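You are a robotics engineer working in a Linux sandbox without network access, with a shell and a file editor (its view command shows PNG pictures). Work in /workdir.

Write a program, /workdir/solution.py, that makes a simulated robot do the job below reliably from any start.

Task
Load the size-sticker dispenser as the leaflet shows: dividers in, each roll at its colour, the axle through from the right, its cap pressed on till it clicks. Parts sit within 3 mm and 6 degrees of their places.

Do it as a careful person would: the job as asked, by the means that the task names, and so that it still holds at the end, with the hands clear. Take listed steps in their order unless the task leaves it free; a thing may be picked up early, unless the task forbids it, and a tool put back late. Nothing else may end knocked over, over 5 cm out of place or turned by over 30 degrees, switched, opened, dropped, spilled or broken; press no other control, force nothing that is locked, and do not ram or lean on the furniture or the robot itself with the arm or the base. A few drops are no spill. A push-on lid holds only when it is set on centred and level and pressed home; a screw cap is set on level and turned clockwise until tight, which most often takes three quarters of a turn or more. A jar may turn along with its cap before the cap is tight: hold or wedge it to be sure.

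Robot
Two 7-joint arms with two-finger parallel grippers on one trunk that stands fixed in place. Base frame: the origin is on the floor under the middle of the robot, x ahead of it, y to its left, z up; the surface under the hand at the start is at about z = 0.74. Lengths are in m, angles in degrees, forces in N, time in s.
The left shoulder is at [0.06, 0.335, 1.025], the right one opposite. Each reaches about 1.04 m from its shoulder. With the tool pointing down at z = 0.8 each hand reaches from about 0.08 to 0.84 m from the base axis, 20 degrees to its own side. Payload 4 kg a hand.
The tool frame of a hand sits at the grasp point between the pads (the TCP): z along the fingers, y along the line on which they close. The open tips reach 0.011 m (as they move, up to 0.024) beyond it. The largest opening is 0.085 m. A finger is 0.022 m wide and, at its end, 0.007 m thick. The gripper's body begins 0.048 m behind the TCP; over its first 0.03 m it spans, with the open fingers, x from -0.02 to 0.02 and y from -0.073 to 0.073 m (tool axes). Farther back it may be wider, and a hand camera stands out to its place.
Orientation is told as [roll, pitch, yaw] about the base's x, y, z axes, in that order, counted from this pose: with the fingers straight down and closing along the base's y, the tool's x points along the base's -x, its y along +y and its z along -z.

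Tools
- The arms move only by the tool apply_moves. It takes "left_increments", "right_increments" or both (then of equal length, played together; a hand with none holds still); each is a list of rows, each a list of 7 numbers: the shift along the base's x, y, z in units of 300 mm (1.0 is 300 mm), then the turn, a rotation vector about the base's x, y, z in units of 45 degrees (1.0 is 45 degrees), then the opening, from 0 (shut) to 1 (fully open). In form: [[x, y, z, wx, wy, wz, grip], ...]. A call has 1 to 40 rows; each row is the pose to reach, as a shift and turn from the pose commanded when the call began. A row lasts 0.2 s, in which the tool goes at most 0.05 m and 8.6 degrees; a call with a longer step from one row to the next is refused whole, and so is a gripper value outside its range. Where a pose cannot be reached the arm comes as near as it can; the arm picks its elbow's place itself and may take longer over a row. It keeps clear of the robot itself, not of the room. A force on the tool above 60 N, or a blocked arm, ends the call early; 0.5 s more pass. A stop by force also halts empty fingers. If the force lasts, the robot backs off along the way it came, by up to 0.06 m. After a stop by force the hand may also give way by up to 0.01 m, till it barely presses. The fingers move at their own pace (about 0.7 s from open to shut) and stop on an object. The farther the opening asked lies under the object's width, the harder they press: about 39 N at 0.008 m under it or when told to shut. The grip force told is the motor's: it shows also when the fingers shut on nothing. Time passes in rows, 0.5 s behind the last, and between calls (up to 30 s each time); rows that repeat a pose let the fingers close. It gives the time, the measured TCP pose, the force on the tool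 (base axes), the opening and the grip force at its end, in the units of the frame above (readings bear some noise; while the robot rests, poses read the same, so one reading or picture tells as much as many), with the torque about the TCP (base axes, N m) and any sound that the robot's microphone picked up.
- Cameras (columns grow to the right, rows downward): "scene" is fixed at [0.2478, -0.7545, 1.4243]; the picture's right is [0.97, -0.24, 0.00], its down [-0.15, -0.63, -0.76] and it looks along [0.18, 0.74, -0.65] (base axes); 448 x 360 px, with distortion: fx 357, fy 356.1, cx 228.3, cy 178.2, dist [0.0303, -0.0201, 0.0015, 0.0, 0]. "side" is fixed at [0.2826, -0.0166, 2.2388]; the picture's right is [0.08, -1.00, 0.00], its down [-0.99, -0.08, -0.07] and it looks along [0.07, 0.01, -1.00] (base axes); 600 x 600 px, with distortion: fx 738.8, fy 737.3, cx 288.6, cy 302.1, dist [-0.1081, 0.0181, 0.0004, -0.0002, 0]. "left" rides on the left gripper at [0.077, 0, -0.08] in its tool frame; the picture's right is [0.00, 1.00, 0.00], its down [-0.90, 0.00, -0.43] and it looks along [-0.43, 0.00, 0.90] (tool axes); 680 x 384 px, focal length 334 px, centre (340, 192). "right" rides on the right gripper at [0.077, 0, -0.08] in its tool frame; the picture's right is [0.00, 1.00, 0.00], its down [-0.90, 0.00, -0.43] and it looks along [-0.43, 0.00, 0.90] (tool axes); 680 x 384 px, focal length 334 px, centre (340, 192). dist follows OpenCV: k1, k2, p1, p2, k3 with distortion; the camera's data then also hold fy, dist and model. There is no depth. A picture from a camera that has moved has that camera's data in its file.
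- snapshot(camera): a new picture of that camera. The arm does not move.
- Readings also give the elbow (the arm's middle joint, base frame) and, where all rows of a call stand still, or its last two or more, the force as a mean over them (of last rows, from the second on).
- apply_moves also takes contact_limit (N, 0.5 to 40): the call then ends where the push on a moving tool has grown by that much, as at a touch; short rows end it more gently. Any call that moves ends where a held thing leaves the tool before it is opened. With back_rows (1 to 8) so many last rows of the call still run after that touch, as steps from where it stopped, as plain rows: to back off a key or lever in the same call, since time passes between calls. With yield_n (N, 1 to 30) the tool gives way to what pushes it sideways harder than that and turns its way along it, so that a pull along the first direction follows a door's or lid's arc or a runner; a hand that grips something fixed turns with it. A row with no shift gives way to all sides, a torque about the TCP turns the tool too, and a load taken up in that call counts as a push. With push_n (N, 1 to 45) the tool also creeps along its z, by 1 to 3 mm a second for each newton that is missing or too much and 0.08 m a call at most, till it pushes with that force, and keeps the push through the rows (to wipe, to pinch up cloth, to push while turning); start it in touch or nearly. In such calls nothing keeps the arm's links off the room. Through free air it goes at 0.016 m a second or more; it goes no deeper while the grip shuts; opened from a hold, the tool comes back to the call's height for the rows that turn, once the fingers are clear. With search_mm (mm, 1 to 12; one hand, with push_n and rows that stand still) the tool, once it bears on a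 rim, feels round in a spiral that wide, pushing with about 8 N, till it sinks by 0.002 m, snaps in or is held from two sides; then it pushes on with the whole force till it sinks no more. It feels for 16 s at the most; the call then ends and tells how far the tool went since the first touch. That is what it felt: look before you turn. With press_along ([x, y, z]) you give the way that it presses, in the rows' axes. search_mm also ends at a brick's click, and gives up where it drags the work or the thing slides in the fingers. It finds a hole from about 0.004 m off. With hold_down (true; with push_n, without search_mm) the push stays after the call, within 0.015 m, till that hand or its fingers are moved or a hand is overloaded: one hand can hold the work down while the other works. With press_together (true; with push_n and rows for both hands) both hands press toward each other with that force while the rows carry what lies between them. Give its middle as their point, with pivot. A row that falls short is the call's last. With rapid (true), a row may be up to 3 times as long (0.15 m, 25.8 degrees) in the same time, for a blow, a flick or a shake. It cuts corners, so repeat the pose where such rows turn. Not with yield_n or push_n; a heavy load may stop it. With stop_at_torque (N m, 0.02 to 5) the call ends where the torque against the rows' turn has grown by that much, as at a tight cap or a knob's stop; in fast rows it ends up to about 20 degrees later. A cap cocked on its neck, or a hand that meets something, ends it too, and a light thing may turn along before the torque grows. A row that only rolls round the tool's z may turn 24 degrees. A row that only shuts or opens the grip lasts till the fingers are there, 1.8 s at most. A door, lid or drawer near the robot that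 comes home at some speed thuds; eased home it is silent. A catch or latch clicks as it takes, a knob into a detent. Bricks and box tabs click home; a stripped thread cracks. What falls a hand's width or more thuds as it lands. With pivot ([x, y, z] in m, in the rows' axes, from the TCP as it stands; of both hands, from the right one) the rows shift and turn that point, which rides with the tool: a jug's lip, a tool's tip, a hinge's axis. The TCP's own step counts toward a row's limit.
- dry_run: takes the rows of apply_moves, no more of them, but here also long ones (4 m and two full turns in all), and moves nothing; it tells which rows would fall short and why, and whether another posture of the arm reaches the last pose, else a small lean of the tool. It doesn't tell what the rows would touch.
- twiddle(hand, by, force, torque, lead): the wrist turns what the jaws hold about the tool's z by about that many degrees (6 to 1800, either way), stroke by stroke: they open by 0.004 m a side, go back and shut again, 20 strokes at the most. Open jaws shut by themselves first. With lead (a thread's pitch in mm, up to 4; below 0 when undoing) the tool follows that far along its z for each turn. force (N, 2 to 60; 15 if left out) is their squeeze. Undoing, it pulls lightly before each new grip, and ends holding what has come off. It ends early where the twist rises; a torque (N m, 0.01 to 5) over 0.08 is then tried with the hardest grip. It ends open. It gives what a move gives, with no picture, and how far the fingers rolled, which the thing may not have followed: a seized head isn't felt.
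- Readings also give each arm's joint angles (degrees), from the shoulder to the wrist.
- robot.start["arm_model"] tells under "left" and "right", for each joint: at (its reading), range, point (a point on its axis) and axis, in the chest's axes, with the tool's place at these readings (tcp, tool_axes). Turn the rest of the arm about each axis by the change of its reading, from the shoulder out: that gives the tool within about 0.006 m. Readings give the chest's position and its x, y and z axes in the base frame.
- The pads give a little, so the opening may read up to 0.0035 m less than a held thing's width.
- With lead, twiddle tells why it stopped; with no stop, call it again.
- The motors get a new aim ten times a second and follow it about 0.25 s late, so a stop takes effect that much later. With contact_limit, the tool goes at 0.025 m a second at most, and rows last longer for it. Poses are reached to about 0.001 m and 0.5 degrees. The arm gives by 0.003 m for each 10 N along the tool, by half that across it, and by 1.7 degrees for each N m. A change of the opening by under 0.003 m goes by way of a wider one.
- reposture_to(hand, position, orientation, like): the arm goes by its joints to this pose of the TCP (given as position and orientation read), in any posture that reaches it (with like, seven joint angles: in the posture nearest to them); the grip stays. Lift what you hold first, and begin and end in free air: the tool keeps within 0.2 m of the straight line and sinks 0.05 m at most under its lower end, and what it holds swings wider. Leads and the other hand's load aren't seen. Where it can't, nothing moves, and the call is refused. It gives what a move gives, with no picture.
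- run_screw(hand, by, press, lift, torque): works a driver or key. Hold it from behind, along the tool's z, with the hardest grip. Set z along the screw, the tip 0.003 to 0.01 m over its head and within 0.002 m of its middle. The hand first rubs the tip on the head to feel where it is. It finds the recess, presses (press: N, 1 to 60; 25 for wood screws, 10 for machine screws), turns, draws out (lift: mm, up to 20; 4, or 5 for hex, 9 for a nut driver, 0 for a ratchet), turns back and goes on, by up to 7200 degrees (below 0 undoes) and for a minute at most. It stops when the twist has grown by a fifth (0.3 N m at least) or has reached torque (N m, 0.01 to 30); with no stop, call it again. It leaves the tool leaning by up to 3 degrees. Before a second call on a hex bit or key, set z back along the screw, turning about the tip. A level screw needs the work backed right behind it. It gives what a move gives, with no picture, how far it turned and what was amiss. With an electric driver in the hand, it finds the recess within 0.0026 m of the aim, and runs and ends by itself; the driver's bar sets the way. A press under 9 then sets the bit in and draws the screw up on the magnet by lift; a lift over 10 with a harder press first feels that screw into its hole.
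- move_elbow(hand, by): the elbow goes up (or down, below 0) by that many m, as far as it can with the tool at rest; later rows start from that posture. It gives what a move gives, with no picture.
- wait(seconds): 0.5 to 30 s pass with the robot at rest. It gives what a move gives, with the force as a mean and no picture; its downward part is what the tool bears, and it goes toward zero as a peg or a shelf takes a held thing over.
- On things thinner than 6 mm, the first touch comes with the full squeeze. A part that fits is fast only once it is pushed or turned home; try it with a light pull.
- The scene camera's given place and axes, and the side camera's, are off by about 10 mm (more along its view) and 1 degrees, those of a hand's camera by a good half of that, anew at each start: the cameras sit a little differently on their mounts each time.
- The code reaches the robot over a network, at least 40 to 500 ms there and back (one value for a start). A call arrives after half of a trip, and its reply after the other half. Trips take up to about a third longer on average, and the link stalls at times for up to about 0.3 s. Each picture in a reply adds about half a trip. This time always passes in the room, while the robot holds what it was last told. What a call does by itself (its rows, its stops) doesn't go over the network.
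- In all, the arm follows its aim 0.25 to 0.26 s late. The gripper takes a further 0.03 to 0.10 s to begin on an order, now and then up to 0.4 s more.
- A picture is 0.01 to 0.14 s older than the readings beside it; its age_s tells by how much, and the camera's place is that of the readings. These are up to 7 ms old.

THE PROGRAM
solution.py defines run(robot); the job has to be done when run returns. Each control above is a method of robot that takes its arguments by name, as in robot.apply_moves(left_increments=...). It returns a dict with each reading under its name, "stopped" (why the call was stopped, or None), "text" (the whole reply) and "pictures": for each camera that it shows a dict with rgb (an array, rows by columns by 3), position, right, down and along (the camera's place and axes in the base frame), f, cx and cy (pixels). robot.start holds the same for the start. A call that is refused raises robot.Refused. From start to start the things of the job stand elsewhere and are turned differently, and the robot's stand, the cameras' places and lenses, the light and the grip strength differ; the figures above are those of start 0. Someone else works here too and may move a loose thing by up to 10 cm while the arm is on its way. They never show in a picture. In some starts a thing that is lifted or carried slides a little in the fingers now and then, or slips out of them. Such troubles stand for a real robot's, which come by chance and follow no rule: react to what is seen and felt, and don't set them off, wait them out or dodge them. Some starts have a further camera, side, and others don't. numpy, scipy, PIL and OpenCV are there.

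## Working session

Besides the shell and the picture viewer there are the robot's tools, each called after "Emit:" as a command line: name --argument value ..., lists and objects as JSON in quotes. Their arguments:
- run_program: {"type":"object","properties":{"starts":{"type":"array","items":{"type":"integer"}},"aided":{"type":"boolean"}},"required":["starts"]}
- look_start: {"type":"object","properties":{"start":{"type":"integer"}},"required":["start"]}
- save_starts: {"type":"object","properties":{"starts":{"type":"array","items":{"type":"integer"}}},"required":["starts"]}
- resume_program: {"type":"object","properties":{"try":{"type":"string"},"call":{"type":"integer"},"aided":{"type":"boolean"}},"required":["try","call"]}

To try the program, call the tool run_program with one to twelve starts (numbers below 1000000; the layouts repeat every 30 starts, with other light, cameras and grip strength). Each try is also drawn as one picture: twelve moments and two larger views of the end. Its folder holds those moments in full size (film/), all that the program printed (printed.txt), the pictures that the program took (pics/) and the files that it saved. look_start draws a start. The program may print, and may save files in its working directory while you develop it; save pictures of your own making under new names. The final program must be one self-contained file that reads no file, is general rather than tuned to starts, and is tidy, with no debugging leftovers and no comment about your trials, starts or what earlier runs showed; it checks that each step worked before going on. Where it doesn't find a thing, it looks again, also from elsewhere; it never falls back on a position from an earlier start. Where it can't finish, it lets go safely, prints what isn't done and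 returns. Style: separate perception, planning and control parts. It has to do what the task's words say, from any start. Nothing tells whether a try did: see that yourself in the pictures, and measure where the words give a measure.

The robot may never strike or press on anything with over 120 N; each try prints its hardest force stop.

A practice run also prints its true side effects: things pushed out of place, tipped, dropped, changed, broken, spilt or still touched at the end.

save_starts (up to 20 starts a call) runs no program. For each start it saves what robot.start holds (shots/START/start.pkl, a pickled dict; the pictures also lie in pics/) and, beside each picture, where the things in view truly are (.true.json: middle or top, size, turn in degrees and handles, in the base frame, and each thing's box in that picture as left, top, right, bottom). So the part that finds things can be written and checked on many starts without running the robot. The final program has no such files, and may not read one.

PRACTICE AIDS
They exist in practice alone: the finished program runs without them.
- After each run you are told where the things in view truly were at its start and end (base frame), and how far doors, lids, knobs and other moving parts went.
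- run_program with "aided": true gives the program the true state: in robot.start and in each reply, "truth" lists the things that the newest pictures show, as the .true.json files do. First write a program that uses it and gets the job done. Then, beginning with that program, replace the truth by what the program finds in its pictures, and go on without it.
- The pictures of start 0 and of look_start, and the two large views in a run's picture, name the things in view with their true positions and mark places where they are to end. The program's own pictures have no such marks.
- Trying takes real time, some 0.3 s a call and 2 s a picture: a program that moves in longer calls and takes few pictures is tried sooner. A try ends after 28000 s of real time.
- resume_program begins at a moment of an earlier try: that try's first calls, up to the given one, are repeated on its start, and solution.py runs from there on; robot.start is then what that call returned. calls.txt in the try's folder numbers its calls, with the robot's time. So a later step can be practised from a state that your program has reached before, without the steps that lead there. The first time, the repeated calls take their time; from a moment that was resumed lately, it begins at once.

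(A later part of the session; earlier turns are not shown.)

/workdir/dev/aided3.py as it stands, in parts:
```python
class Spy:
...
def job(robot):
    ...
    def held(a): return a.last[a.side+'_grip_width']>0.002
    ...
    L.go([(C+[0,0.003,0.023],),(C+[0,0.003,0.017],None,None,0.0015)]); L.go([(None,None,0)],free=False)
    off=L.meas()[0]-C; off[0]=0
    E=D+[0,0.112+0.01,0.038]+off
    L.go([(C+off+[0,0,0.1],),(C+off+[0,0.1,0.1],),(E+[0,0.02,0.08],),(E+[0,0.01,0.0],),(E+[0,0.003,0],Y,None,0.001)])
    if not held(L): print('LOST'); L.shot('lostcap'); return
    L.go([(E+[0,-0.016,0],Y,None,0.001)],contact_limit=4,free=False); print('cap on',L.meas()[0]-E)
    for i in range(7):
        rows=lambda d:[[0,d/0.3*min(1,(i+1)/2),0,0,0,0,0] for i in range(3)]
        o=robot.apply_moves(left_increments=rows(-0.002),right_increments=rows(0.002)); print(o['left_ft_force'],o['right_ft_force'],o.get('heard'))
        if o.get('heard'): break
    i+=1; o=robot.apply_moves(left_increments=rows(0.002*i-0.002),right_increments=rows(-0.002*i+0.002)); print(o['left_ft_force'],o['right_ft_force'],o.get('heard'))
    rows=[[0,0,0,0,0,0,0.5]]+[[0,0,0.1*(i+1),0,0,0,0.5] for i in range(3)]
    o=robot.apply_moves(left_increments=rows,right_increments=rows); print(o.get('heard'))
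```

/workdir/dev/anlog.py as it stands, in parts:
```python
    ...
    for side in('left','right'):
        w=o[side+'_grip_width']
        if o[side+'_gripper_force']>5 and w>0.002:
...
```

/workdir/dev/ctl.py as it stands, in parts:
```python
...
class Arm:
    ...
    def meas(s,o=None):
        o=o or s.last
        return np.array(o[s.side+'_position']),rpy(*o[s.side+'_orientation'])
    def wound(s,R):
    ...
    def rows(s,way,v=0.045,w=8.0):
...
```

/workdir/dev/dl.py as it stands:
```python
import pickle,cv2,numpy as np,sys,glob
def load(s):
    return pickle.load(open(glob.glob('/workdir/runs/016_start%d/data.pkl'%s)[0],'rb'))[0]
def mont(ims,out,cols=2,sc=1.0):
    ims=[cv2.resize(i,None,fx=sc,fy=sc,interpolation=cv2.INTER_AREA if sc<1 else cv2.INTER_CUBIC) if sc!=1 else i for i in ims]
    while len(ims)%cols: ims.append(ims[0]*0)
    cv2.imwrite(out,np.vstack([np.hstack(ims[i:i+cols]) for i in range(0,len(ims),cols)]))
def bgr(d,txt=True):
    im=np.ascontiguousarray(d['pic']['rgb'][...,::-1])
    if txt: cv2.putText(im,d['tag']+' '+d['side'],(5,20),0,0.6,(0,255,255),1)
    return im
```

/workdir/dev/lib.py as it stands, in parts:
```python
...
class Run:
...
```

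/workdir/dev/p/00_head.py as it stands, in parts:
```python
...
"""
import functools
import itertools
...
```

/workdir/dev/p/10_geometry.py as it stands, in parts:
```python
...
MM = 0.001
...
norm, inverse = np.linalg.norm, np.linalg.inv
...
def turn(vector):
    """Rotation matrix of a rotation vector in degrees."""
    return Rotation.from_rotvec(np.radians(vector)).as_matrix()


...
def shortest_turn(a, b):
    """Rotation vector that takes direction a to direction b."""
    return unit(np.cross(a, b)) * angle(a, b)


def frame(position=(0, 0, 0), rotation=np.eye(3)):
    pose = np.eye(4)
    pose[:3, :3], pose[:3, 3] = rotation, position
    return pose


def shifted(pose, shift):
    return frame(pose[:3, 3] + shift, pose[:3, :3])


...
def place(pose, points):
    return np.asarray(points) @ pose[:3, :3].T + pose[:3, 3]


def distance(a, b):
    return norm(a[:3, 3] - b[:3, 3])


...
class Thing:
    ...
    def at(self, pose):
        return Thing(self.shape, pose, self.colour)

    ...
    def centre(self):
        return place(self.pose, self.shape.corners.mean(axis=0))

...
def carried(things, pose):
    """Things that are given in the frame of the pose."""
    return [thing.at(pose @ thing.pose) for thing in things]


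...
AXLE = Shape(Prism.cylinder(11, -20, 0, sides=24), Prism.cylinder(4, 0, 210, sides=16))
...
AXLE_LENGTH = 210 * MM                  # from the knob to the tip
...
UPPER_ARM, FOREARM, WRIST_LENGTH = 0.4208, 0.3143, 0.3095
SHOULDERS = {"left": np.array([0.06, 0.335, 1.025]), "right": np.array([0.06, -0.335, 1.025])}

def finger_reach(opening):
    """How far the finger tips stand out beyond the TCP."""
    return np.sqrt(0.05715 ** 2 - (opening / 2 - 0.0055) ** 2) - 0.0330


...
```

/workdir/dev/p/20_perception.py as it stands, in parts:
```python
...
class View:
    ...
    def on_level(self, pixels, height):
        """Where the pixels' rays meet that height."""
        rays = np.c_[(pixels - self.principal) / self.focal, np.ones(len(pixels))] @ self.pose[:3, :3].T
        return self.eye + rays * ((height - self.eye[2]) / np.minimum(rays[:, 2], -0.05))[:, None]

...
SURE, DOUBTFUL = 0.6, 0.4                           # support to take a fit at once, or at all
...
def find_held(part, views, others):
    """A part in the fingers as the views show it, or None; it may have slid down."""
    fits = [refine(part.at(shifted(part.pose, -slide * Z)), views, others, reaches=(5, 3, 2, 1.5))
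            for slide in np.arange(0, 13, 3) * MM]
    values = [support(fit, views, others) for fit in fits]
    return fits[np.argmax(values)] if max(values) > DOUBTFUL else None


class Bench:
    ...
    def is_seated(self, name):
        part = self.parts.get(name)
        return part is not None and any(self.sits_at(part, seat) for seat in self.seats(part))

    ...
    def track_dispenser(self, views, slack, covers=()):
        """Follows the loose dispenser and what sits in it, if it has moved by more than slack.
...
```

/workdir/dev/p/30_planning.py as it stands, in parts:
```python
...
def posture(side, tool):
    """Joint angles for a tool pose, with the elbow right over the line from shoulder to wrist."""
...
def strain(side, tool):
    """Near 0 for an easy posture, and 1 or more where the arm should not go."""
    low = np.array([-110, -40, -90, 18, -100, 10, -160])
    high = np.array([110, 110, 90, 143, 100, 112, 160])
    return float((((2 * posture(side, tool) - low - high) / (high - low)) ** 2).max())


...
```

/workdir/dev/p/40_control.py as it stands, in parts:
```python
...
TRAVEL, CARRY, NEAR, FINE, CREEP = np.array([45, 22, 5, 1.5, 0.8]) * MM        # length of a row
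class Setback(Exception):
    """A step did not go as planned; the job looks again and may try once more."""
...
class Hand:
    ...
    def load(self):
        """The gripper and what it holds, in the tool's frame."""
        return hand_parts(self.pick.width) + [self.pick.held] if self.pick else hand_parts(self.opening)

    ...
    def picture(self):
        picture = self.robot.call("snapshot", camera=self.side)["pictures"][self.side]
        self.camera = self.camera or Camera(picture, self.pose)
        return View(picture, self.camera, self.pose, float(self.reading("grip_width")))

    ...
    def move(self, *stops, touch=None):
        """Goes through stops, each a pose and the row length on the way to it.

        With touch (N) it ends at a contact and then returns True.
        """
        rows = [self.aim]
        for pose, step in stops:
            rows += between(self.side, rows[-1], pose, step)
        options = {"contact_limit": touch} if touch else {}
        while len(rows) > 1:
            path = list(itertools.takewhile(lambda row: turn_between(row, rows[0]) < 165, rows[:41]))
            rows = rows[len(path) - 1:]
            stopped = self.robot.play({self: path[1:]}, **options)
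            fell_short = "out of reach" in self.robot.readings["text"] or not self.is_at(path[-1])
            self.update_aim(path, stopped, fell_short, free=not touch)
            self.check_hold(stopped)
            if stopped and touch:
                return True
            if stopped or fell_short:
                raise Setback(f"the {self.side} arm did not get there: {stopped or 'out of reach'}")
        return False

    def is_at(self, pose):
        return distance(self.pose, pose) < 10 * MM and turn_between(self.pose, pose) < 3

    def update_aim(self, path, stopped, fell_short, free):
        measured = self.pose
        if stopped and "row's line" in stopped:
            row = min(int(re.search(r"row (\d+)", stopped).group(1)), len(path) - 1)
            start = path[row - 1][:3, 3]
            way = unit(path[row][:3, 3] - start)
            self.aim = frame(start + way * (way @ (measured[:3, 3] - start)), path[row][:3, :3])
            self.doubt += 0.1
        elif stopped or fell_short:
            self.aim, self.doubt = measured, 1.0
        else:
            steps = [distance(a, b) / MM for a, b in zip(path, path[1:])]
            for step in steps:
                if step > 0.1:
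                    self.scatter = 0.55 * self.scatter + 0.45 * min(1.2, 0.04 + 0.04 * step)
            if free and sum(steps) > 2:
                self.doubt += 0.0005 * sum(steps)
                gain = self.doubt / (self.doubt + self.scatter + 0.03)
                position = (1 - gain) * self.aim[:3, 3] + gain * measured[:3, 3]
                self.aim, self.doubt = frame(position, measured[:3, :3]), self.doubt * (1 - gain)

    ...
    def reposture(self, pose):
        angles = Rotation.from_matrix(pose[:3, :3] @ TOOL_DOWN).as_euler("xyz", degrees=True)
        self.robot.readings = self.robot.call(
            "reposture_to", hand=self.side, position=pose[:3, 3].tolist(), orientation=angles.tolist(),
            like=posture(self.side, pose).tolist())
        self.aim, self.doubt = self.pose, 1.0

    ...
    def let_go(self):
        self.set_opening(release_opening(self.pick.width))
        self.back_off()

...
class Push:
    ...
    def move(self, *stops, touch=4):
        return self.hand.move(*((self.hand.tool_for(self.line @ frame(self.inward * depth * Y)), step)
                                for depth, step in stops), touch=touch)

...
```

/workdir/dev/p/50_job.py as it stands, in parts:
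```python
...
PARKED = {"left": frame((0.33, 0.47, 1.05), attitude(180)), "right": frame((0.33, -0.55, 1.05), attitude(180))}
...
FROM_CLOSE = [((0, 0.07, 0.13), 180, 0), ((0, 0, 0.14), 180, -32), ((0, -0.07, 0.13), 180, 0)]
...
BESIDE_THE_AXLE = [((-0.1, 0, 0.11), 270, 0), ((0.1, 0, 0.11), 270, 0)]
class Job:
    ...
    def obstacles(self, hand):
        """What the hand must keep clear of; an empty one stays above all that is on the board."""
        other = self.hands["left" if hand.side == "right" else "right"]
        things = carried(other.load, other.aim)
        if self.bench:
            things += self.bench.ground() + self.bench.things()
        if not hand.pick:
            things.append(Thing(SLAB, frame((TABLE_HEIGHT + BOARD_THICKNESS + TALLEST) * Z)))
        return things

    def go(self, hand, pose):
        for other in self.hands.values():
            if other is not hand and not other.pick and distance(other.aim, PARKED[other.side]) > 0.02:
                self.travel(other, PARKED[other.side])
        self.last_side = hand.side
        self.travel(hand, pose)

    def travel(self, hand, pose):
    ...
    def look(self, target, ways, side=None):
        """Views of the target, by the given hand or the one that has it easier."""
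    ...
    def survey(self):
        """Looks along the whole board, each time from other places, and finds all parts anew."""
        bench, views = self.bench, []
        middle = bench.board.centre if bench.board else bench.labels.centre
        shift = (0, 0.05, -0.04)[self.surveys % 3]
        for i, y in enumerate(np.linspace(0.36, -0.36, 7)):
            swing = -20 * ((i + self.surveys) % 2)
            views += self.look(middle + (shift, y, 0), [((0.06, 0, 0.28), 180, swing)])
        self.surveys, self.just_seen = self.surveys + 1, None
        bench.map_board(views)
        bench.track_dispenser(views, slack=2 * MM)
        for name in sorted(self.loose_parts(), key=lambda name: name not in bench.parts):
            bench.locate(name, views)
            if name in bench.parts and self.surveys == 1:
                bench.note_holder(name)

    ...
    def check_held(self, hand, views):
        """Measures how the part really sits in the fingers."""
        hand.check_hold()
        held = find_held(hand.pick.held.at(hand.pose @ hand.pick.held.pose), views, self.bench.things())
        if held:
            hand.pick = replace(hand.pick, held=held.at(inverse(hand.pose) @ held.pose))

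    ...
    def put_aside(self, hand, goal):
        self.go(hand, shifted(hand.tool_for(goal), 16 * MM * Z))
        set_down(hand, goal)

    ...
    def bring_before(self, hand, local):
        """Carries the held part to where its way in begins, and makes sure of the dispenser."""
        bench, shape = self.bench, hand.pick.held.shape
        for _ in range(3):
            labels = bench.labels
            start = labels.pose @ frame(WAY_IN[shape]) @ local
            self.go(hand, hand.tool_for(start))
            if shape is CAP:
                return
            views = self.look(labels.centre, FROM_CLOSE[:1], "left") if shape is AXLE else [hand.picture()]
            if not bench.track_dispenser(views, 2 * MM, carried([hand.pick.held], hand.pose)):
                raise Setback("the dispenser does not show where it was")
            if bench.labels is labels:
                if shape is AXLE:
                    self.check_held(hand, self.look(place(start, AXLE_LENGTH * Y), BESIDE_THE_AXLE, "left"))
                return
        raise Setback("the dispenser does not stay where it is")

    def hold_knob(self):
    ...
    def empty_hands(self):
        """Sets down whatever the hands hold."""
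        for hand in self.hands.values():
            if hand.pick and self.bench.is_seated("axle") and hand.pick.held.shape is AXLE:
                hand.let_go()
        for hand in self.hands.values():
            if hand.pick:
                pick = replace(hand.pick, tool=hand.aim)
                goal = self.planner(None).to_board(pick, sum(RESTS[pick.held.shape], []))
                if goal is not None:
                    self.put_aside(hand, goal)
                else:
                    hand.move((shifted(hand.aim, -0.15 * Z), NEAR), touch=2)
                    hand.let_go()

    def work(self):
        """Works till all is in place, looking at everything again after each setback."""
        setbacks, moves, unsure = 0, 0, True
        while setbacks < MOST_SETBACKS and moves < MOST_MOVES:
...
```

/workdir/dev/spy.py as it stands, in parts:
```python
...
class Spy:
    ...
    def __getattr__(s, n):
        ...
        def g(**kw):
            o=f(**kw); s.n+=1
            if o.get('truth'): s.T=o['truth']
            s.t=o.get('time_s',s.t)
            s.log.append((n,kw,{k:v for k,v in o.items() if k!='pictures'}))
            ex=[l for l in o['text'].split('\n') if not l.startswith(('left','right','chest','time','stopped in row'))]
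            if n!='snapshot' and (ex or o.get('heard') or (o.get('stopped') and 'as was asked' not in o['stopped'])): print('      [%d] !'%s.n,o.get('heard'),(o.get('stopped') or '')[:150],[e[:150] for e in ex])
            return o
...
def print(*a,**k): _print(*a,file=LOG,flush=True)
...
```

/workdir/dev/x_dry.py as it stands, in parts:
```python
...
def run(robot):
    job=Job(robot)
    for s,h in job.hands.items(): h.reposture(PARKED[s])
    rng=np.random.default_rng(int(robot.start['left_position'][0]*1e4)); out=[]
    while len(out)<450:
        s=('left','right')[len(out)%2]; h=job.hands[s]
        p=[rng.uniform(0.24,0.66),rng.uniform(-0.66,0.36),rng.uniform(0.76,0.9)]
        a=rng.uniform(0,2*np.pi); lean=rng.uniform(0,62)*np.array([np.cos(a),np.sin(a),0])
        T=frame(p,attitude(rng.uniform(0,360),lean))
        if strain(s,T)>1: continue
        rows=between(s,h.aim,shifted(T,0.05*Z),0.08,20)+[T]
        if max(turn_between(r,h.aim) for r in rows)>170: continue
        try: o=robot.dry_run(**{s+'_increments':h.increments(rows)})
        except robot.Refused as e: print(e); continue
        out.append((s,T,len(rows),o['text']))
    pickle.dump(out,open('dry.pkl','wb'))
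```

Emit:
run_program --starts '[5,60]' --aided true

```text
start 5: the program ran to its end; ended at 117 s after 452 calls; force stops 0; side effects: none; picture: runs/022_start5/film.png
truly, at the start (base frame, m): red sticker roll middle [0.54, 0.11, 0.777], turned 0.0 degrees; yellow sticker roll middle [0.54, -0.5, 0.777], turned 0.0 degrees; green sticker roll middle [0.54, -0.36, 0.777], turned 0.0 degrees; blue sticker roll middle [0.54, 0.18, 0.777], turned 0.0 degrees; purple sticker roll middle [0.54, -0.43, 0.777], turned 0.0 degrees; orange sticker roll middle [0.54, 0.04, 0.777], turned 0.0 degrees; divider middle [0.38, 0.2, 0.788], turned -90.0 degrees; divider middle [0.38, 0.16, 0.788], turned -90.0 degrees; divider middle [0.38, 0.12, 0.788], turned -90.0 degrees; divider middle [0.38, 0.08, 0.788], turned -90.0 degrees; divider middle [0.38, 0.04, 0.788], turned -90.0 degrees; axle middle [0.379, -0.415, 0.767], turned -180.0 degrees; end cap middle [0.341, -0.1, 0.76], turned 0.0 degrees; sticker dispenser middle [0.481, -0.16, 0.779], turned -90.0 degrees; sticker kit board middle [0.44, -0.16, 0.755], turned -90.0 degrees; dispenser leaflet middle [0.76, -0.086, 0.873], turned -86.0 degrees
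truly, at the end (base frame, m): red sticker roll middle [0.54, 0.11, 0.777], turned 0.0 degrees; yellow sticker roll middle [0.54, -0.5, 0.777], turned 0.0 degrees; green sticker roll middle [0.54, -0.36, 0.777], turned 0.0 degrees; blue sticker roll middle [0.54, 0.18, 0.777], turned 0.0 degrees; purple sticker roll middle [0.54, -0.43, 0.777], turned 0.0 degrees; orange sticker roll middle [0.54, 0.04, 0.777], turned 0.0 degrees; divider middle [0.38, 0.2, 0.788], turned -90.0 degrees; divider middle [0.38, 0.16, 0.788], turned -90.0 degrees; divider middle [0.38, 0.12, 0.788], turned -90.0 degrees; divider middle [0.38, 0.08, 0.788], turned -90.0 degrees; divider middle [0.38, 0.04, 0.788], turned -90.0 degrees; axle middle [0.379, -0.415, 0.767], turned -180.0 degrees; end cap middle [0.341, -0.1, 0.76], turned 0.0 degrees; red heater lead middle [0.59, 0.42, 0.743]; white probe lead middle [0.59, 0.52, 0.743]; red heater lead middle [0.59, 0.62, 0.743]

start 60: the program ran to its end; ended at 114 s after 452 calls; force stops 0; side effects: none; picture: runs/022_start60/film.png
truly, at the start (base frame, m): red sticker roll middle [0.49, 0.21, 0.777], turned 0.0 degrees; yellow sticker roll middle [0.49, -0.4, 0.777], turned 0.0 degrees; green sticker roll middle [0.49, -0.26, 0.777], turned 0.0 degrees; blue sticker roll middle [0.49, 0.28, 0.777], turned 0.0 degrees; purple sticker roll middle [0.49, -0.33, 0.777], turned 0.0 degrees; orange sticker roll middle [0.49, 0.14, 0.777], turned 0.0 degrees; divider middle [0.33, 0.3, 0.788], turned -90.0 degrees; divider middle [0.33, 0.26, 0.788], turned -90.0 degrees; divider middle [0.33, 0.22, 0.788], turned -90.0 degrees; divider middle [0.33, 0.18, 0.788], turned -90.0 degrees; divider middle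 [0.33, 0.14, 0.788], turned -90.0 degrees; axle middle [0.329, -0.315, 0.767], turned 180.0 degrees; end cap middle [0.291, 0.0, 0.76], turned 0.0 degrees; sticker dispenser middle [0.431, -0.06, 0.779], turned -90.0 degrees; sticker kit board middle [0.39, -0.06, 0.755], turned -90.0 degrees; red heater lead middle [0.54, 0.52, 0.743]
truly, at the end (base frame, m): red sticker roll middle [0.49, 0.21, 0.777], turned 0.0 degrees; yellow sticker roll middle [0.49, -0.4, 0.777], turned 0.0 degrees; green sticker roll middle [0.49, -0.26, 0.777], turned 0.0 degrees; blue sticker roll middle [0.49, 0.28, 0.777], turned 0.0 degrees; purple sticker roll middle [0.49, -0.33, 0.777], turned 0.0 degrees; orange sticker roll middle [0.49, 0.14, 0.777], turned 0.0 degrees; divider middle [0.33, 0.3, 0.788], turned -90.0 degrees; divider middle [0.33, 0.26, 0.788], turned -90.0 degrees; divider middle [0.33, 0.22, 0.788], turned -90.0 degrees; divider middle [0.33, 0.18, 0.788], turned -90.0 degrees; divider middle [0.33, 0.14, 0.788], turned -90.0 degrees; axle middle [0.329, -0.315, 0.767], turned 180.0 degrees; end cap middle [0.291, 0.0, 0.76], turned 0.0 degrees; red heater lead middle [0.54, 0.52, 0.743]; white probe lead middle [0.54, 0.619, 0.743]; red heater plug middle [0.644, 0.496, 0.747], turned -90.0 degrees
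```

```bash
cd /workdir/dev; cat > t1.py <<'E'
from lib import *
import collections
D=sum([pickle.load(open('/workdir/runs/022_start%d/dry.pkl'%s,'rb')) for s in (5,60)],[])
print(len(D)); C=collections.Counter(); rows=[]
for s,T,n,t in D:
    why=tuple(sorted(set(re.findall(r'the arm would meet [a-z \']+|out of reach|joint[a-z ]+limit',t))))
    C[why]+=1
    w=T[:3,3]-WRIST_LENGTH*T[:3,2]; m=1 if s=='left' else -1
    w=w*[1,m,1]
    chest=norm(w-[0.06,np.clip(w[1],-0.335,0.335),1.025])
    rows.append((why,s,w,T[:3,3]*[1,m,1],chest,norm(w-SHOULDERS['right']),strain(s,T),t))
print(C)
print(collections.Counter(re.sub(r'[-\d.]+','#',r[-1])[:140] for r in rows).most_common(12))
E
python3 t1.py
```

```text
900
Counter({(): 895, ('the arm would meet the other arm',): 5})
[('every row is in reach', 894), ('right hand would fall short: row #, # (row #: the arm would meet the other arm; short by # m and # degrees; no clear posture reaches the las', 3), ('left hand would fall short: row #, # (row #: the arm would meet the other arm; short by # m and # degrees; no clear posture reaches the last', 2), ('right hand would fall short: row # (row #: joint # at its end (# is at the shoulder); short by # m and # degrees; another posture of the arm', 1)]
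```

```bash
cd /workdir/dev; cat >> t1.py <<'E'
for r in sorted(rows,key=lambda r:r[5])[:25]: print(r[1],r[2],r[3],'%.3f %.3f %.2f'%r[4:7],r[7][:100] if r[0] else '')
print()
for r in sorted(rows,key=lambda r:r[4])[:15]: print(r[1],r[2],r[3],'%.3f %.3f %.2f'%r[4:7],r[7][:100] if r[0] else '')
print()
for r in rows:
    if 'every' not in r[7]: print(r[1],r[2],r[3],'%.3f %.3f %.2f'%r[4:7],r[7][:200])
E
python3 t1.py | tail -50
```

```text
Counter({(): 895, ('the arm would meet the other arm',): 5})
[('every row is in reach', 894), ('right hand would fall short: row #, # (row #: the arm would meet the other arm; short by # m and # degrees; no clear posture reaches the las', 3), ('left hand would fall short: row #, # (row #: the arm would meet the other arm; short by # m and # degrees; no clear posture reaches the last', 2), ('right hand would fall short: row # (row #: joint # at its end (# is at the shoulder); short by # m and # degrees; another posture of the arm', 1)]
left [ 0.05 -0.35  1.02] [ 0.26 -0.2   0.85] 0.020 0.020 0.68 left hand would fall short: row 9, 10 (row 9: the arm would meet the other arm; short by 0.072 m and
left [ 0.14 -0.38  1.02] [ 0.3  -0.22  0.82] 0.093 0.093 0.92 left hand would fall short: row 10, 11 (row 10: the arm would meet the other arm; short by 0.052 m a
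right [ 0.05 -0.24  1.03] [ 0.29 -0.33  0.87] 0.015 0.095 0.70 right hand would fall short: row 12, 13 (row 12: the arm would meet the other arm; short by 0.021 m 
right [ 0.13 -0.33  0.96] [ 0.38 -0.27  0.77] 0.098 0.099 0.58 right hand would fall short: row 11, 12 (row 11: the arm would meet the other arm; short by 0.059 m 
left [ 0.11 -0.23  1.01] [ 0.35 -0.15  0.83] 0.053 0.114 0.60 
right [ 0.09 -0.22  1.01] [ 0.34 -0.11  0.86] 0.040 0.120 0.62 
right [ 0.14 -0.29  1.11] [ 0.32 -0.17  0.88] 0.114 0.125 0.56 
right [ 0.13 -0.31  0.91] [ 0.39 -0.22  0.76] 0.133 0.136 0.99 right hand would fall short: row 11, 12 (row 11: the arm would meet the other arm; short by 0.031 m 
right [ 0.18 -0.33  1.09] [ 0.26 -0.33  0.79] 0.138 0.139 0.52 
left [ 0.19 -0.33  1.08] [ 0.32 -0.36  0.8 ] 0.146 0.146 0.51 
left [ 0.17 -0.33  0.93] [ 0.37 -0.14  0.77] 0.150 0.150 0.53 
right [ 0.18 -0.29  1.12] [ 0.26 -0.23  0.82] 0.150 0.157 0.52 
left [ 0.21 -0.34  1.1 ] [ 0.41 -0.39  0.87] 0.164 0.164 0.50 
right [ 0.2  -0.26  1.07] [ 0.28 -0.35  0.79] 0.150 0.168 0.48 
left [ 0.2 -0.3  1.1] [ 0.24 -0.36  0.8 ] 0.163 0.168 0.49 
right [ 0.13 -0.19  1.08] [ 0.26 -0.23  0.81] 0.086 0.169 0.57 
left [ 0.21 -0.35  1.1 ] [ 0.24 -0.33  0.8 ] 0.170 0.170 0.64 
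right [ 0.21 -0.32  1.11] [ 0.4  -0.26  0.88] 0.172 0.173 0.49 
left [ 0.15 -0.19  1.07] [ 0.29 -0.07  0.82] 0.099 0.173 0.53 
right [ 0.23 -0.32  1.06] [ 0.33 -0.32  0.77] 0.173 0.174 0.47 
left [ 0.22 -0.32  0.95] [ 0.39 -0.51  0.78] 0.177 0.178 0.64 
left [ 0.21 -0.36  1.12] [ 0.37 -0.25  0.88] 0.179 0.179 0.83 
left [ 0.24 -0.3   1.01] [ 0.46 -0.21  0.81] 0.182 0.185 0.45 
left [ 0.11 -0.15  1.02] [ 0.26 -0.05  0.77] 0.046 0.189 0.59 
right [ 0.2  -0.22  0.98] [ 0.36 -0.05  0.78] 0.150 0.190 0.47 

right [ 0.05 -0.24  1.03] [ 0.29 -0.33  0.87] 0.015 0.095 0.70 right hand would fall short: row 12, 13 (row 12: the arm would meet the other arm; short by 0.021 m 
left [ 0.05 -0.35  1.02] [ 0.26 -0.2   0.85] 0.020 0.020 0.68 left hand would fall short: row 9, 10 (row 9: the arm would meet the other arm; short by 0.072 m and
right [ 0.08 -0.13  1.02] [ 0.26 -0.03  0.79] 0.021 0.207 0.63 
right [ 0.09 -0.22  1.01] [ 0.34 -0.11  0.86] 0.040 0.120 0.62 
left [ 0.11 -0.15  1.02] [ 0.26 -0.05  0.77] 0.046 0.189 0.59 
left [ 0.11 -0.23  1.01] [ 0.35 -0.15  0.83] 0.053 0.114 0.60 
left [ 0.12 -0.1   1.03] [0.26 0.09 0.82] 0.060 0.246 0.62 
right [ 0.06 -0.16  1.1 ] [ 0.26 -0.19  0.86] 0.070 0.191 0.66 
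left [ 0.14 -0.05  1.02] [0.26 0.06 0.76] 0.075 0.296 0.51 
right [ 0.13 -0.19  1.08] [ 0.26 -0.23  0.81] 0.086 0.169 0.57 
left [ 0.15 -0.12  1.  ] [0.25 0.1  0.81] 0.089 0.235 0.87 
left [ 0.14 -0.38  1.02] [ 0.3  -0.22  0.82] 0.093 0.093 0.92 left hand would fall short: row 10, 11 (row 10: the arm would meet the other arm; short by 0.052 m a
right [ 0.13 -0.33  0.96] [ 0.38 -0.27  0.77] 0.098 0.099 0.58 right hand would fall short: row 11, 12 (row 11: the arm would meet the other arm; short by 0.059 m 
left [ 0.15 -0.19  1.07] [ 0.29 -0.07  0.82] 0.099 0.173 0.53 
left [ 0.16 -0.05  1.07] [ 0.41 -0.08  0.89] 0.107 0.301 0.82 

left [ 0.14 -0.38  1.02] [ 0.3  -0.22  0.82] 0.093 0.093 0.92 left hand would fall short: row 10, 11 (row 10: the arm would meet the other arm; short by 0.052 m and 12.0 degrees; no clear posture reaches the last pose from here; it does with the tool turned by [
right [ 0.13 -0.33  0.96] [ 0.38 -0.27  0.77] 0.098 0.099 0.58 right hand would fall short: row 11, 12 (row 11: the arm would meet the other arm; short by 0.059 m and 6.0 degrees; no clear posture reaches the last pose from here; it does with the tool turned by [
right [ 0.05 -0.24  1.03] [ 0.29 -0.33  0.87] 0.015 0.095 0.70 right hand would fall short: row 12, 13 (row 12: the arm would meet the other arm; short by 0.021 m and 1.0 degrees; no clear posture reaches the last pose from here; it does with the tool turned by [
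right [0.71 0.1  1.16] [0.57 0.18 0.89] 0.664 0.795 0.98 right hand would fall short: row 7 (row 7: joint 6 at its end (1 is at the shoulder); short by 0.005 m and 1.0 degrees; another posture of the arm reaches the last pose)
right [ 0.13 -0.31  0.91] [ 0.39 -0.22  0.76] 0.133 0.136 0.99 right hand would fall short: row 11, 12 (row 11: the arm would meet the other arm; short by 0.031 m and 3.0 degrees; no clear posture reaches the last pose from here; it does with the tool turned by [
left [ 0.05 -0.35  1.02] [ 0.26 -0.2   0.85] 0.020 0.020 0.68 left hand would fall short: row 9, 10 (row 9: the arm would meet the other arm; short by 0.072 m and 7.0 degrees; no clear posture reaches the last pose from here; it does with the tool turned by [-8.
```

```bash
cd /workdir/dev; cat > ed.py <<'E'
def ed(p,*pairs):
    p='/workdir/dev/p/'+p if not p.startswith('/') else p
    s=open(p).read()
    for a,b in zip(pairs[::2],pairs[1::2]):
        assert s.count(a)==1,(s.count(a),a)
        s=s.replace(a,b)
    open(p,'w').write(s)
E
python3 - <<'E'
from ed import ed
ed('00_head.py','import functools','import contextlib\nimport functools')
ed('10_geometry.py','''

def finger_reach''','''OTHER_SIDE = {"left": "right", "right": "left"}


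def finger_reach''')
ed('20_perception.py','''    return fits[np.argmax(values)] if max(values) > DOUBTFUL else None
''','''    if max(values) < DOUBTFUL:
        return None
    pose = fits[np.argmax(values)].pose
    return part.at(frame(pose[:3, 3], turn(shortest_turn(part.pose[:3, 1], pose[:3, 1])) @ part.pose[:3, :3]))
''','"""A part in the fingers as the views show it, or None; it may have slid down."""','"""A round part in the fingers as the views show it, or None; it may have slid down."""')
ed('30_planning.py','''    return float((((2 * posture(side, tool) - low - high) / (high - low)) ** 2).max())
''','''    crowding = 0.18 / norm(place(tool, -WRIST_LENGTH * Z) - SHOULDERS[OTHER_SIDE[side]])
    return float(max(crowding, *abs(2 * posture(side, tool) - low - high) / (high - low)) ** 2)
''')
ed('40_control.py','''            fell_short = "out of reach" in self.robot.readings["text"] or not self.is_at(path[-1])
''','''            fell_short = "out of reach" in self.robot.readings["text"]
''','''        elif stopped or fell_short:
            self.aim, self.doubt = measured, 1.0
''','''        elif stopped or fell_short or not self.is_at(path[-1]):
            self.aim, self.doubt = measured, 1.0
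''')
ed('50_job.py','''        other = self.hands["left" if hand.side == "right" else "right"]
''','''        other = self.hands[OTHER_SIDE[hand.side]]
''','''    def go(self, hand, pose):
        for other in self.hands.values():
            if other is not hand and not other.pick and distance(other.aim, PARKED[other.side]) > 0.02:
                self.travel(other, PARKED[other.side])
        self.last_side = hand.side
        self.travel(hand, pose)
''','''    def make_way_for(self, hand):
        other = self.hands[OTHER_SIDE[hand.side]]
        if not other.pick and distance(other.aim, PARKED[other.side]) > 0.02:
            self.travel(other, PARKED[other.side])
        self.last_side = hand.side

    def go(self, hand, pose):
        self.make_way_for(hand)
        self.travel(hand, pose)
''','''            if name in bench.parts and self.surveys == 1:''','''            if name in bench.parts and self.surveys == 1 and not bench.is_seated(name):''',
'''            views = self.look(labels.centre, FROM_CLOSE[:1], "left") if shape is AXLE else [hand.picture()]
            if not bench.track_dispenser(views, 2 * MM, carried([hand.pick.held], hand.pose)):
                raise Setback("the dispenser does not show where it was")
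            if bench.labels is labels:
                if shape is AXLE:
                    self.check_held(hand, self.look(place(start, AXLE_LENGTH * Y), BESIDE_THE_AXLE, "left"))
                return
        raise Setback("the dispenser does not stay where it is")
''','''            self.check_dispenser(hand)
            if bench.labels is labels:
                if shape is AXLE:
                    self.check_held(hand, self.look(place(start, AXLE_LENGTH * Y), BESIDE_THE_AXLE, "left"))
                    self.make_way_for(hand)
                return
        raise Setback("the dispenser does not stay where it is")

    def check_dispenser(self, hand):
        """Looks past the held part at the labels; where they are hidden, from right above them."""
        bench, start = self.bench, hand.aim
        axle = hand.pick.held.shape is AXLE
        views = self.look(bench.labels.centre, FROM_CLOSE[:1], "left") if axle else [hand.picture()]
        if bench.track_dispenser(views, 2 * MM, carried([hand.pick.held], hand.pose)):
            return
        if not axle:
            ahead = views[0].on_level(views[0].principal[None] * (1, 0.4), bench.labels.centre[2])[0]
            self.go(hand, shifted(start, bench.labels.centre - ahead + 20 * MM * Z))
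            if bench.track_dispenser([hand.picture()], 2 * MM, carried([hand.pick.held], hand.pose)):
                return self.go(hand, start)
        raise Setback("the dispenser does not show where it was")
''','''                if goal is not None:
                    self.put_aside(hand, goal)
                else:
                    hand.move((shifted(hand.aim, -0.15 * Z), NEAR), touch=2)
                    hand.let_go()
''','''                if goal is not None:
                    with contextlib.suppress(Setback):
                        self.put_aside(hand, goal)
            if hand.pick:
                with contextlib.suppress(Setback):
                    hand.move((frame([*hand.aim[:2, 3], self.bench.floor], hand.aim[:3, :3]), NEAR), touch=2)
            if hand.pick:
                hand.let_go()
''')
E
./mk.sh spy.py; sed -n 388,393p ../runs/021_start36/calls.txt
```

```text
1730 ../solution.py
388 834.1 s apply_moves
389 834.2 s snapshot
390 837.1 s apply_moves
391 837.2 s snapshot
392 839.8 s apply_moves
393 839.9 s snapshot
```

Emit:
resume_program --try "021_start36" --call 391 --aided true

```text
start 36: the program ran to its end; ended at 1312 s after 206 calls; force stops 0; side effects: none; picture: runs/023_start36/film.png
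truly, at the start (base frame, m): red sticker roll middle [0.59, 0.16, 0.777], turned 0.0 degrees; yellow sticker roll middle [0.59, -0.45, 0.777], turned 0.0 degrees; green sticker roll middle [0.59, -0.31, 0.777], turned 0.0 degrees; blue sticker roll middle [0.59, 0.23, 0.777], turned 0.0 degrees; purple sticker roll middle [0.59, -0.38, 0.777], turned 0.0 degrees; orange sticker roll middle [0.59, 0.09, 0.777], turned 0.0 degrees; divider middle [0.43, 0.25, 0.788], turned -90.0 degrees; divider middle [0.43, 0.21, 0.788], turned -90.0 degrees; divider middle [0.43, 0.17, 0.788], turned -90.0 degrees; divider middle [0.43, 0.13, 0.788], turned -90.0 degrees; divider middle [0.43, 0.09, 0.788], turned -90.0 degrees; axle middle [0.429, -0.365, 0.767], turned 180.0 degrees; end cap middle [0.391, -0.05, 0.76], turned 0.0 degrees; sticker kit board middle [0.49, -0.11, 0.755], turned -90.0 degrees; sticker dispenser middle [0.531, -0.11, 0.779], turned -90.0 degrees; red heater lead middle [0.64, 0.47, 0.743]
truly, at the end (base frame, m): red sticker roll middle [0.54, -0.03, 0.788], turned 180.0 degrees; yellow sticker roll middle [0.54, -0.062, 0.788], turned 180.0 degrees; green sticker roll middle [0.54, -0.094, 0.788], turned 180.0 degrees; blue sticker roll middle [0.54, -0.127, 0.788], turned 180.0 degrees; purple sticker roll middle [0.54, -0.158, 0.788], turned 180.0 degrees; orange sticker roll middle [0.54, -0.19, 0.788], turned 180.0 degrees; divider middle [0.541, -0.046, 0.796], turned 90.0 degrees; divider middle [0.541, -0.078, 0.796], turned -90.0 degrees; divider middle [0.54, -0.11, 0.796], turned -90.0 degrees; divider middle [0.541, -0.142, 0.796], turned -90.0 degrees; divider middle [0.541, -0.174, 0.796], turned -90.0 degrees; axle middle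 [0.54, -0.125, 0.787], turned -180.0 degrees; end cap middle [0.539, 0.008, 0.76], turned -180.0 degrees; red heater lead middle [0.64, 0.47, 0.743]; white probe lead middle [0.64, 0.569, 0.743]
Setback: the cap did not click.
Setback: the axle was not found.
Setback: the axle was not found.
Setback: the axle was not found.
Not in place: axle, cap.
```

```bash
cd /workdir/dev; cut -c1-200 ../runs/023_start36/log.txt | head -75
cat > calls.py <<'E'
from lib import *
r=Run(sys.argv[1]); a,b=int(sys.argv[2]),int(sys.argv[3]); keys=sys.argv[4:]
for i,(n,kw,o) in enumerate(r.d['log'],1):
    if not a<=i<=b: continue
    tr=[(t['name'][:7],((np.array(t['centre'])-r.B)*1000).round(1).tolist(),t.get('tilt'),t.get('yaw')) for t in o.get('truth') or [] if any(k in t['name'] for k in keys)]
    if n!='apply_moves': print(i,n,kw if n!='reposture_to' else '',tr); continue
    for s in ('left','right'):
      if s+'_increments' in kw:
        print(i,s[0],len(kw[s+'_increments']),kw.get('contact_limit') or '',((np.array(o[s+'_position'])-r.B)*1000).round(1),o[s+'_orientation'],'F',o[s+'_ft_force'],'w%.1f'%(o[s+'_grip_width']*1000),o.get('heard') or '',(o['stopped'] or '').replace('the force on the tool changed by as much as was asked','TOUCH').replace('stopped in ','')[:40],tr)
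E
```

```text
[29 892s] dispenser [ 489.94 -110.06  749.48] [-0.  0.  0.] [array([-2.38,  0.36, -0.03, -0.24, -0.28, -0.41]), array([ 1.72,  0.86, -8.51, -0.2 , -0.81,  0.11])]
[44 918s]   locate red roll v13-19 0.59 at [50.1 80.8 38.8] tilt 88.2 yaw -0.1 | err [0.  0.7 0.3] true tilt 90.0 yaw -180.0 SEATED 7.0s
[44 918s]   locate yellow roll v13-19 0.48 at [50.2 49.1 39. ] tilt 93.9 yaw 179.4 | err [0.2 1.  0.5] true tilt 90.0 yaw 180.0 SEATED 7.2s
[44 918s]   locate green roll v13-19 0.50 at [50.2 15.2 39. ] tilt 88.6 yaw -179.9 | err [ 0.2 -0.9  0.4] true tilt 90.0 yaw 180.0 SEATED 7.2s
[44 918s]   locate blue roll v13-19 0.49 at [ 50.2 -16.6  38.8] tilt 92.8 yaw 179.8 | err [0.1 1.3 0.3] true tilt 90.0 yaw 0.0 SEATED 7.3s
[44 918s]   locate purple roll v13-19 0.45 at [ 50.1 -47.7  38.9] tilt 89.8 yaw -0.4 | err [0.1 0.2 0.4] true tilt 90.0 yaw -180.0 SEATED 7.3s
[44 918s]   locate orange roll v13-19 0.68 at [ 50.  -80.5  39. ] tilt 90.9 yaw 0.4 | err [-0.  -0.5  0.5] true tilt 90.0 yaw 0.0 SEATED 0.1s
[44 918s]   locate divider 1 v13-19 0.71 at [ 50.6 -63.9  47.5] tilt 1.1 yaw 0.3 | err [-0.5 -0.   1. ] true tilt 0.0 yaw -90.0 SEATED 0.5s
[44 918s]   locate divider 2 v13-19 0.68 at [50.6 31.9 47.2] tilt 0.2 yaw 0.1 | err [ 0.6 -0.1  0.7] true tilt 0.0 yaw -90.0 SEATED 0.5s
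[44 918s]   locate divider 3 v13-19 0.68 at [50.3 64.1 47.3] tilt 0.3 yaw 0.1 | err [0.3 0.1 0.8] true tilt 0.0 yaw 90.0 SEATED 0.5s
[44 918s]   locate divider 4 v13-19 0.67 at [50.2  0.  47.3] tilt 0.4 yaw 0.2 | err [ 0.1 -0.   0.8] true tilt 0.0 yaw -90.0 SEATED 0.4s
[44 918s]   locate divider 5 v13-19 0.61 at [ 50.6 -32.   47.4] tilt 0.4 yaw 0.1 | err [-0.5 -0.1  0.9] true tilt 0.0 yaw -90.0 SEATED 0.4s
[44 918s]   locate axle v13-19 0.75 at [ -59.6 -255.    19.1] tilt 88.7 yaw -0.5 | err [ 1.3 -0.   1.6] true tilt 90.0 yaw 180.0  2.6s
[44 918s]   locate cap v13-19 0.84 at [-99.4  59.9  10.4] tilt 88.6 yaw -0.1 | err [-0.4 -0.1 -0.1] true tilt 90.0 yaw 0.0  3.0s
[50 956s]   locate axle v20-22 0.69 at [ -60.8 -254.9   16.3] tilt 90.0 yaw 0.1 | err [ 0.2 -0.  -1.2] true tilt 90.0 yaw 180.0  0.1s
[50 956s] PLAN right w22 o50 yaw -90 lean 0 cost 0.32 -> [ 50. -98.  38.] yaw -90 lean 0 drop 0.0 0.1s
[54 966s]     grip 21.6 miss [-0.06 -0.09  0.56] F [-0.1 -0.5 -0.2]
[62 982s]   held v24 [ 0.29 -1.83  0.32] turn [-0.01 -0.   -0.12] sup 0.60 at [  50.9 -232.3   38.4] tilt 90.0 yaw -0.0 | err [-0.2 -2.3 -0.1] true tilt 90.0 yaw 179.0
[66 1011s]     touch right short [-0.4 -9.9  0. ] [ 0.4 -1.5  0.3]
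[76 1026s]   locate axle v26-28 0.76 at [49.7 -2.9 35.7] tilt 91.1 yaw 0.3 | err [-0.3  1.  -1.8] true tilt 90.0 yaw -180.0 SEATED 0.1s
[82 1035s]   locate cap v29-31 0.72 at [-99.2  59.9   9.6] tilt 90.7 yaw 0.0 | err [-0.2 -0.2 -0.9] true tilt 90.0 yaw 0.0  0.1s
[82 1035s]   bore 0.00
[84 1039s]   bore -0.15
[84 1039s] PLAN left w22 o46 yaw 90 lean 1 cost 0.91 -> [ 50.  108.5  38. ] yaw -90 lean 0 drop 0.0 0.5s
[89 1056s]     grip 21.5 miss [-0.56  0.75 -0.29] F [ 0.5  0.  -0.5]
[96 1076s]     grip 21.7 miss [-0.08 -0.16 -0.23] F [-0.2  0.3  0.3]
[97 1076s]   held v33 [ 0.14 -3.71 -3.04] turn [-1.07  0.    0.08] sup 0.62 at [ 49.9 140.2  34.9] tilt 91.0 yaw -0.1 | err [-0.2 -3.9 -4.6] true tilt 89.0 yaw 177.0
[98 1083s]     touch left short [-0.3  7.6  0.2] [ 0.8  1.2 -0.3]
[101 1088s]     touch left short [-0.   4.  -0.2] [-0.3  1.   0.2]
[113 1109s]     touch left short [0.1 2.5 0.1] [ 0.7  1.2 -0.2]
Setback: the cap did not click.
[152 1170s]   locate axle v34-40 0.40 LOST  8.0s
[152 1170s]   locate cap v34-40 0.86 at [ 49.1 117.8  10.7] tilt 91.5 yaw 0.1 | err [ 0.  -0.3  0.2] true tilt 90.0 yaw -180.0  2.5s
[158 1190s]   locate axle v41-43 0.40 LOST  3.3s
Setback: the axle was not found.
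[174 1220s]   locate red roll v44-50 0.89 at [50.3 80.4 38.7] tilt 89.6 yaw 0.1 | err [0.2 0.3 0.2] true tilt 90.0 yaw 180.0 SEATED 0.1s
[174 1220s]   locate yellow roll v44-50 0.88 at [50.3 48.  38.8] tilt 90.0 yaw -179.9 | err [ 0.2 -0.1  0.3] true tilt 90.0 yaw 180.0 SEATED 0.2s
[174 1220s]   locate green roll v44-50 0.80 at [50.4 15.8 38.7] tilt 90.5 yaw -179.8 | err [ 0.3 -0.3  0.2] true tilt 90.0 yaw 180.0 SEATED 0.1s
[174 1220s]   locate blue roll v44-50 0.76 at [ 50.4 -16.4  37.8] tilt 92.1 yaw 179.6 | err [ 0.4  0.6 -0.7] true tilt 90.0 yaw 180.0 SEATED 0.2s
[174 1220s]   locate purple roll v44-50 0.85 at [ 50.3 -47.9  38.6] tilt 90.2 yaw 0.2 | err [0.3 0.1 0.1] true tilt 90.0 yaw 180.0 SEATED 0.1s
[174 1220s]   locate orange roll v44-50 0.85 at [ 50.4 -80.3  38.7] tilt 90.2 yaw 0.0 | err [ 0.4 -0.3  0.2] true tilt 90.0 yaw 180.0 SEATED 0.2s
[174 1220s]   locate divider 1 v44-50 0.76 at [ 50.9 -64.   47.1] tilt 1.0 yaw 0.2 | err [-0.2 -0.   0.6] true tilt 0.0 yaw -90.0 SEATED 0.2s
[174 1220s]   locate divider 2 v44-50 0.70 at [50.7 32.1 46.9] tilt 0.4 yaw 0.1 | err [-0.4  0.1  0.4] true tilt 0.0 yaw -90.0 SEATED 0.1s
[174 1220s]   locate divider 3 v44-50 0.72 at [50.5 64.1 47.1] tilt 0.6 yaw 0.2 | err [-0.5  0.1  0.6] true tilt 0.0 yaw 90.0 SEATED 0.1s
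[174 1220s]   locate divider 4 v44-50 0.68 at [50.4  0.1 47. ] tilt 0.1 yaw 0.2 | err [0.3 0.  0.5] true tilt 0.0 yaw -90.0 SEATED 0.1s
[174 1220s]   locate divider 5 v44-50 0.62 at [ 50.9 -32.1  47.1] tilt 0.3 yaw 0.1 | err [-0.2 -0.1  0.6] true tilt 0.0 yaw -90.0 SEATED 0.1s
[174 1220s]   locate cap v44-50 0.85 at [ 49.2 117.9  10.4] tilt 91.9 yaw -0.8 | err [ 0.2 -0.2 -0.1] true tilt 90.0 yaw -180.0  0.1s
[174 1220s]   locate axle v44-50 0.40 LOST  10.5s
[180 1243s]   locate axle v51-53 0.40 LOST  5.0s
Setback: the axle was not found.
[182 1253s]   reposture left [ 76.5 -30.   72.3 107.5  28.8  83.2 -10.4] [-26.6   -0.22   0.   106.18  -0.    73.81  26.7 ]
[198 1282s]   locate red roll v54-60 0.91 at [50.3 80.5 38.8] tilt 89.4 yaw 0.1 | err [0.3 0.5 0.3] true tilt 90.0 yaw 180.0 SEATED 0.1s
[198 1282s]   locate yellow roll v54-60 0.89 at [50.3 48.1 38.8] tilt 89.8 yaw 179.7 | err [0.3 0.  0.2] true tilt 90.0 yaw 180.0 SEATED 0.2s
[198 1282s]   locate green roll v54-60 0.79 at [50.2 16.2 38.6] tilt 91.4 yaw 179.7 | err [0.1 0.2 0.1] true tilt 90.0 yaw 180.0 SEATED 0.2s
[198 1282s]   locate blue roll v54-60 0.76 at [ 50.3 -17.   38.6] tilt 90.6 yaw 178.3 | err [ 0.2 -0.1  0.1] true tilt 90.0 yaw 180.0 SEATED 0.2s
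[198 1282s]   locate purple roll v54-60 0.88 at [ 50.2 -47.3  38.5] tilt 89.4 yaw -0.0 | err [ 0.1  0.6 -0. ] true tilt 90.0 yaw 180.0 SEATED 0.2s
[198 1282s]   locate orange roll v54-60 0.86 at [ 50.3 -80.3  38.7] tilt 91.2 yaw -0.0 | err [ 0.2 -0.4  0.2] true tilt 90.0 yaw 180.0 SEATED 0.2s
[198 1282s]   locate divider 1 v54-60 0.72 at [ 50.8 -63.7  47.2] tilt 0.7 yaw 0.0 | err [-0.3  0.2  0.7] true tilt 0.0 yaw -90.0 SEATED 0.2s
[198 1282s]   locate divider 2 v54-60 0.74 at [50.7 32.1 46.9] tilt 0.4 yaw -0.1 | err [-0.4  0.1  0.4] true tilt 0.0 yaw -90.0 SEATED 0.1s
[198 1282s]   locate divider 3 v54-60 0.70 at [50.5 64.3 47.4] tilt 0.5 yaw -0.1 | err [-0.5  0.3  0.9] true tilt 0.0 yaw 90.0 SEATED 0.1s
[198 1282s]   locate divider 4 v54-60 0.74 at [50.3  0.3 47. ] tilt 0.6 yaw -0.1 | err [0.2 0.2 0.5] true tilt 0.0 yaw -90.0 SEATED 0.1s
[198 1282s]   locate divider 5 v54-60 0.66 at [ 50.7 -31.8  47.2] tilt 0.8 yaw -0.0 | err [-0.3  0.1  0.7] true tilt 0.0 yaw -90.0 SEATED 0.1s
[198 1282s]   locate cap v54-60 0.86 at [ 49.  117.8  10.2] tilt 92.5 yaw 0.7 | err [-0.  -0.2 -0.4] true tilt 90.0 yaw -180.0  0.1s
[198 1282s]   locate axle v54-60 0.40 LOST  7.7s
[204 1302s]   locate axle v61-63 0.40 LOST  4.6s
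Setback: the axle was not found.
Not in place: axle, cap.
[206 1312s] end
```

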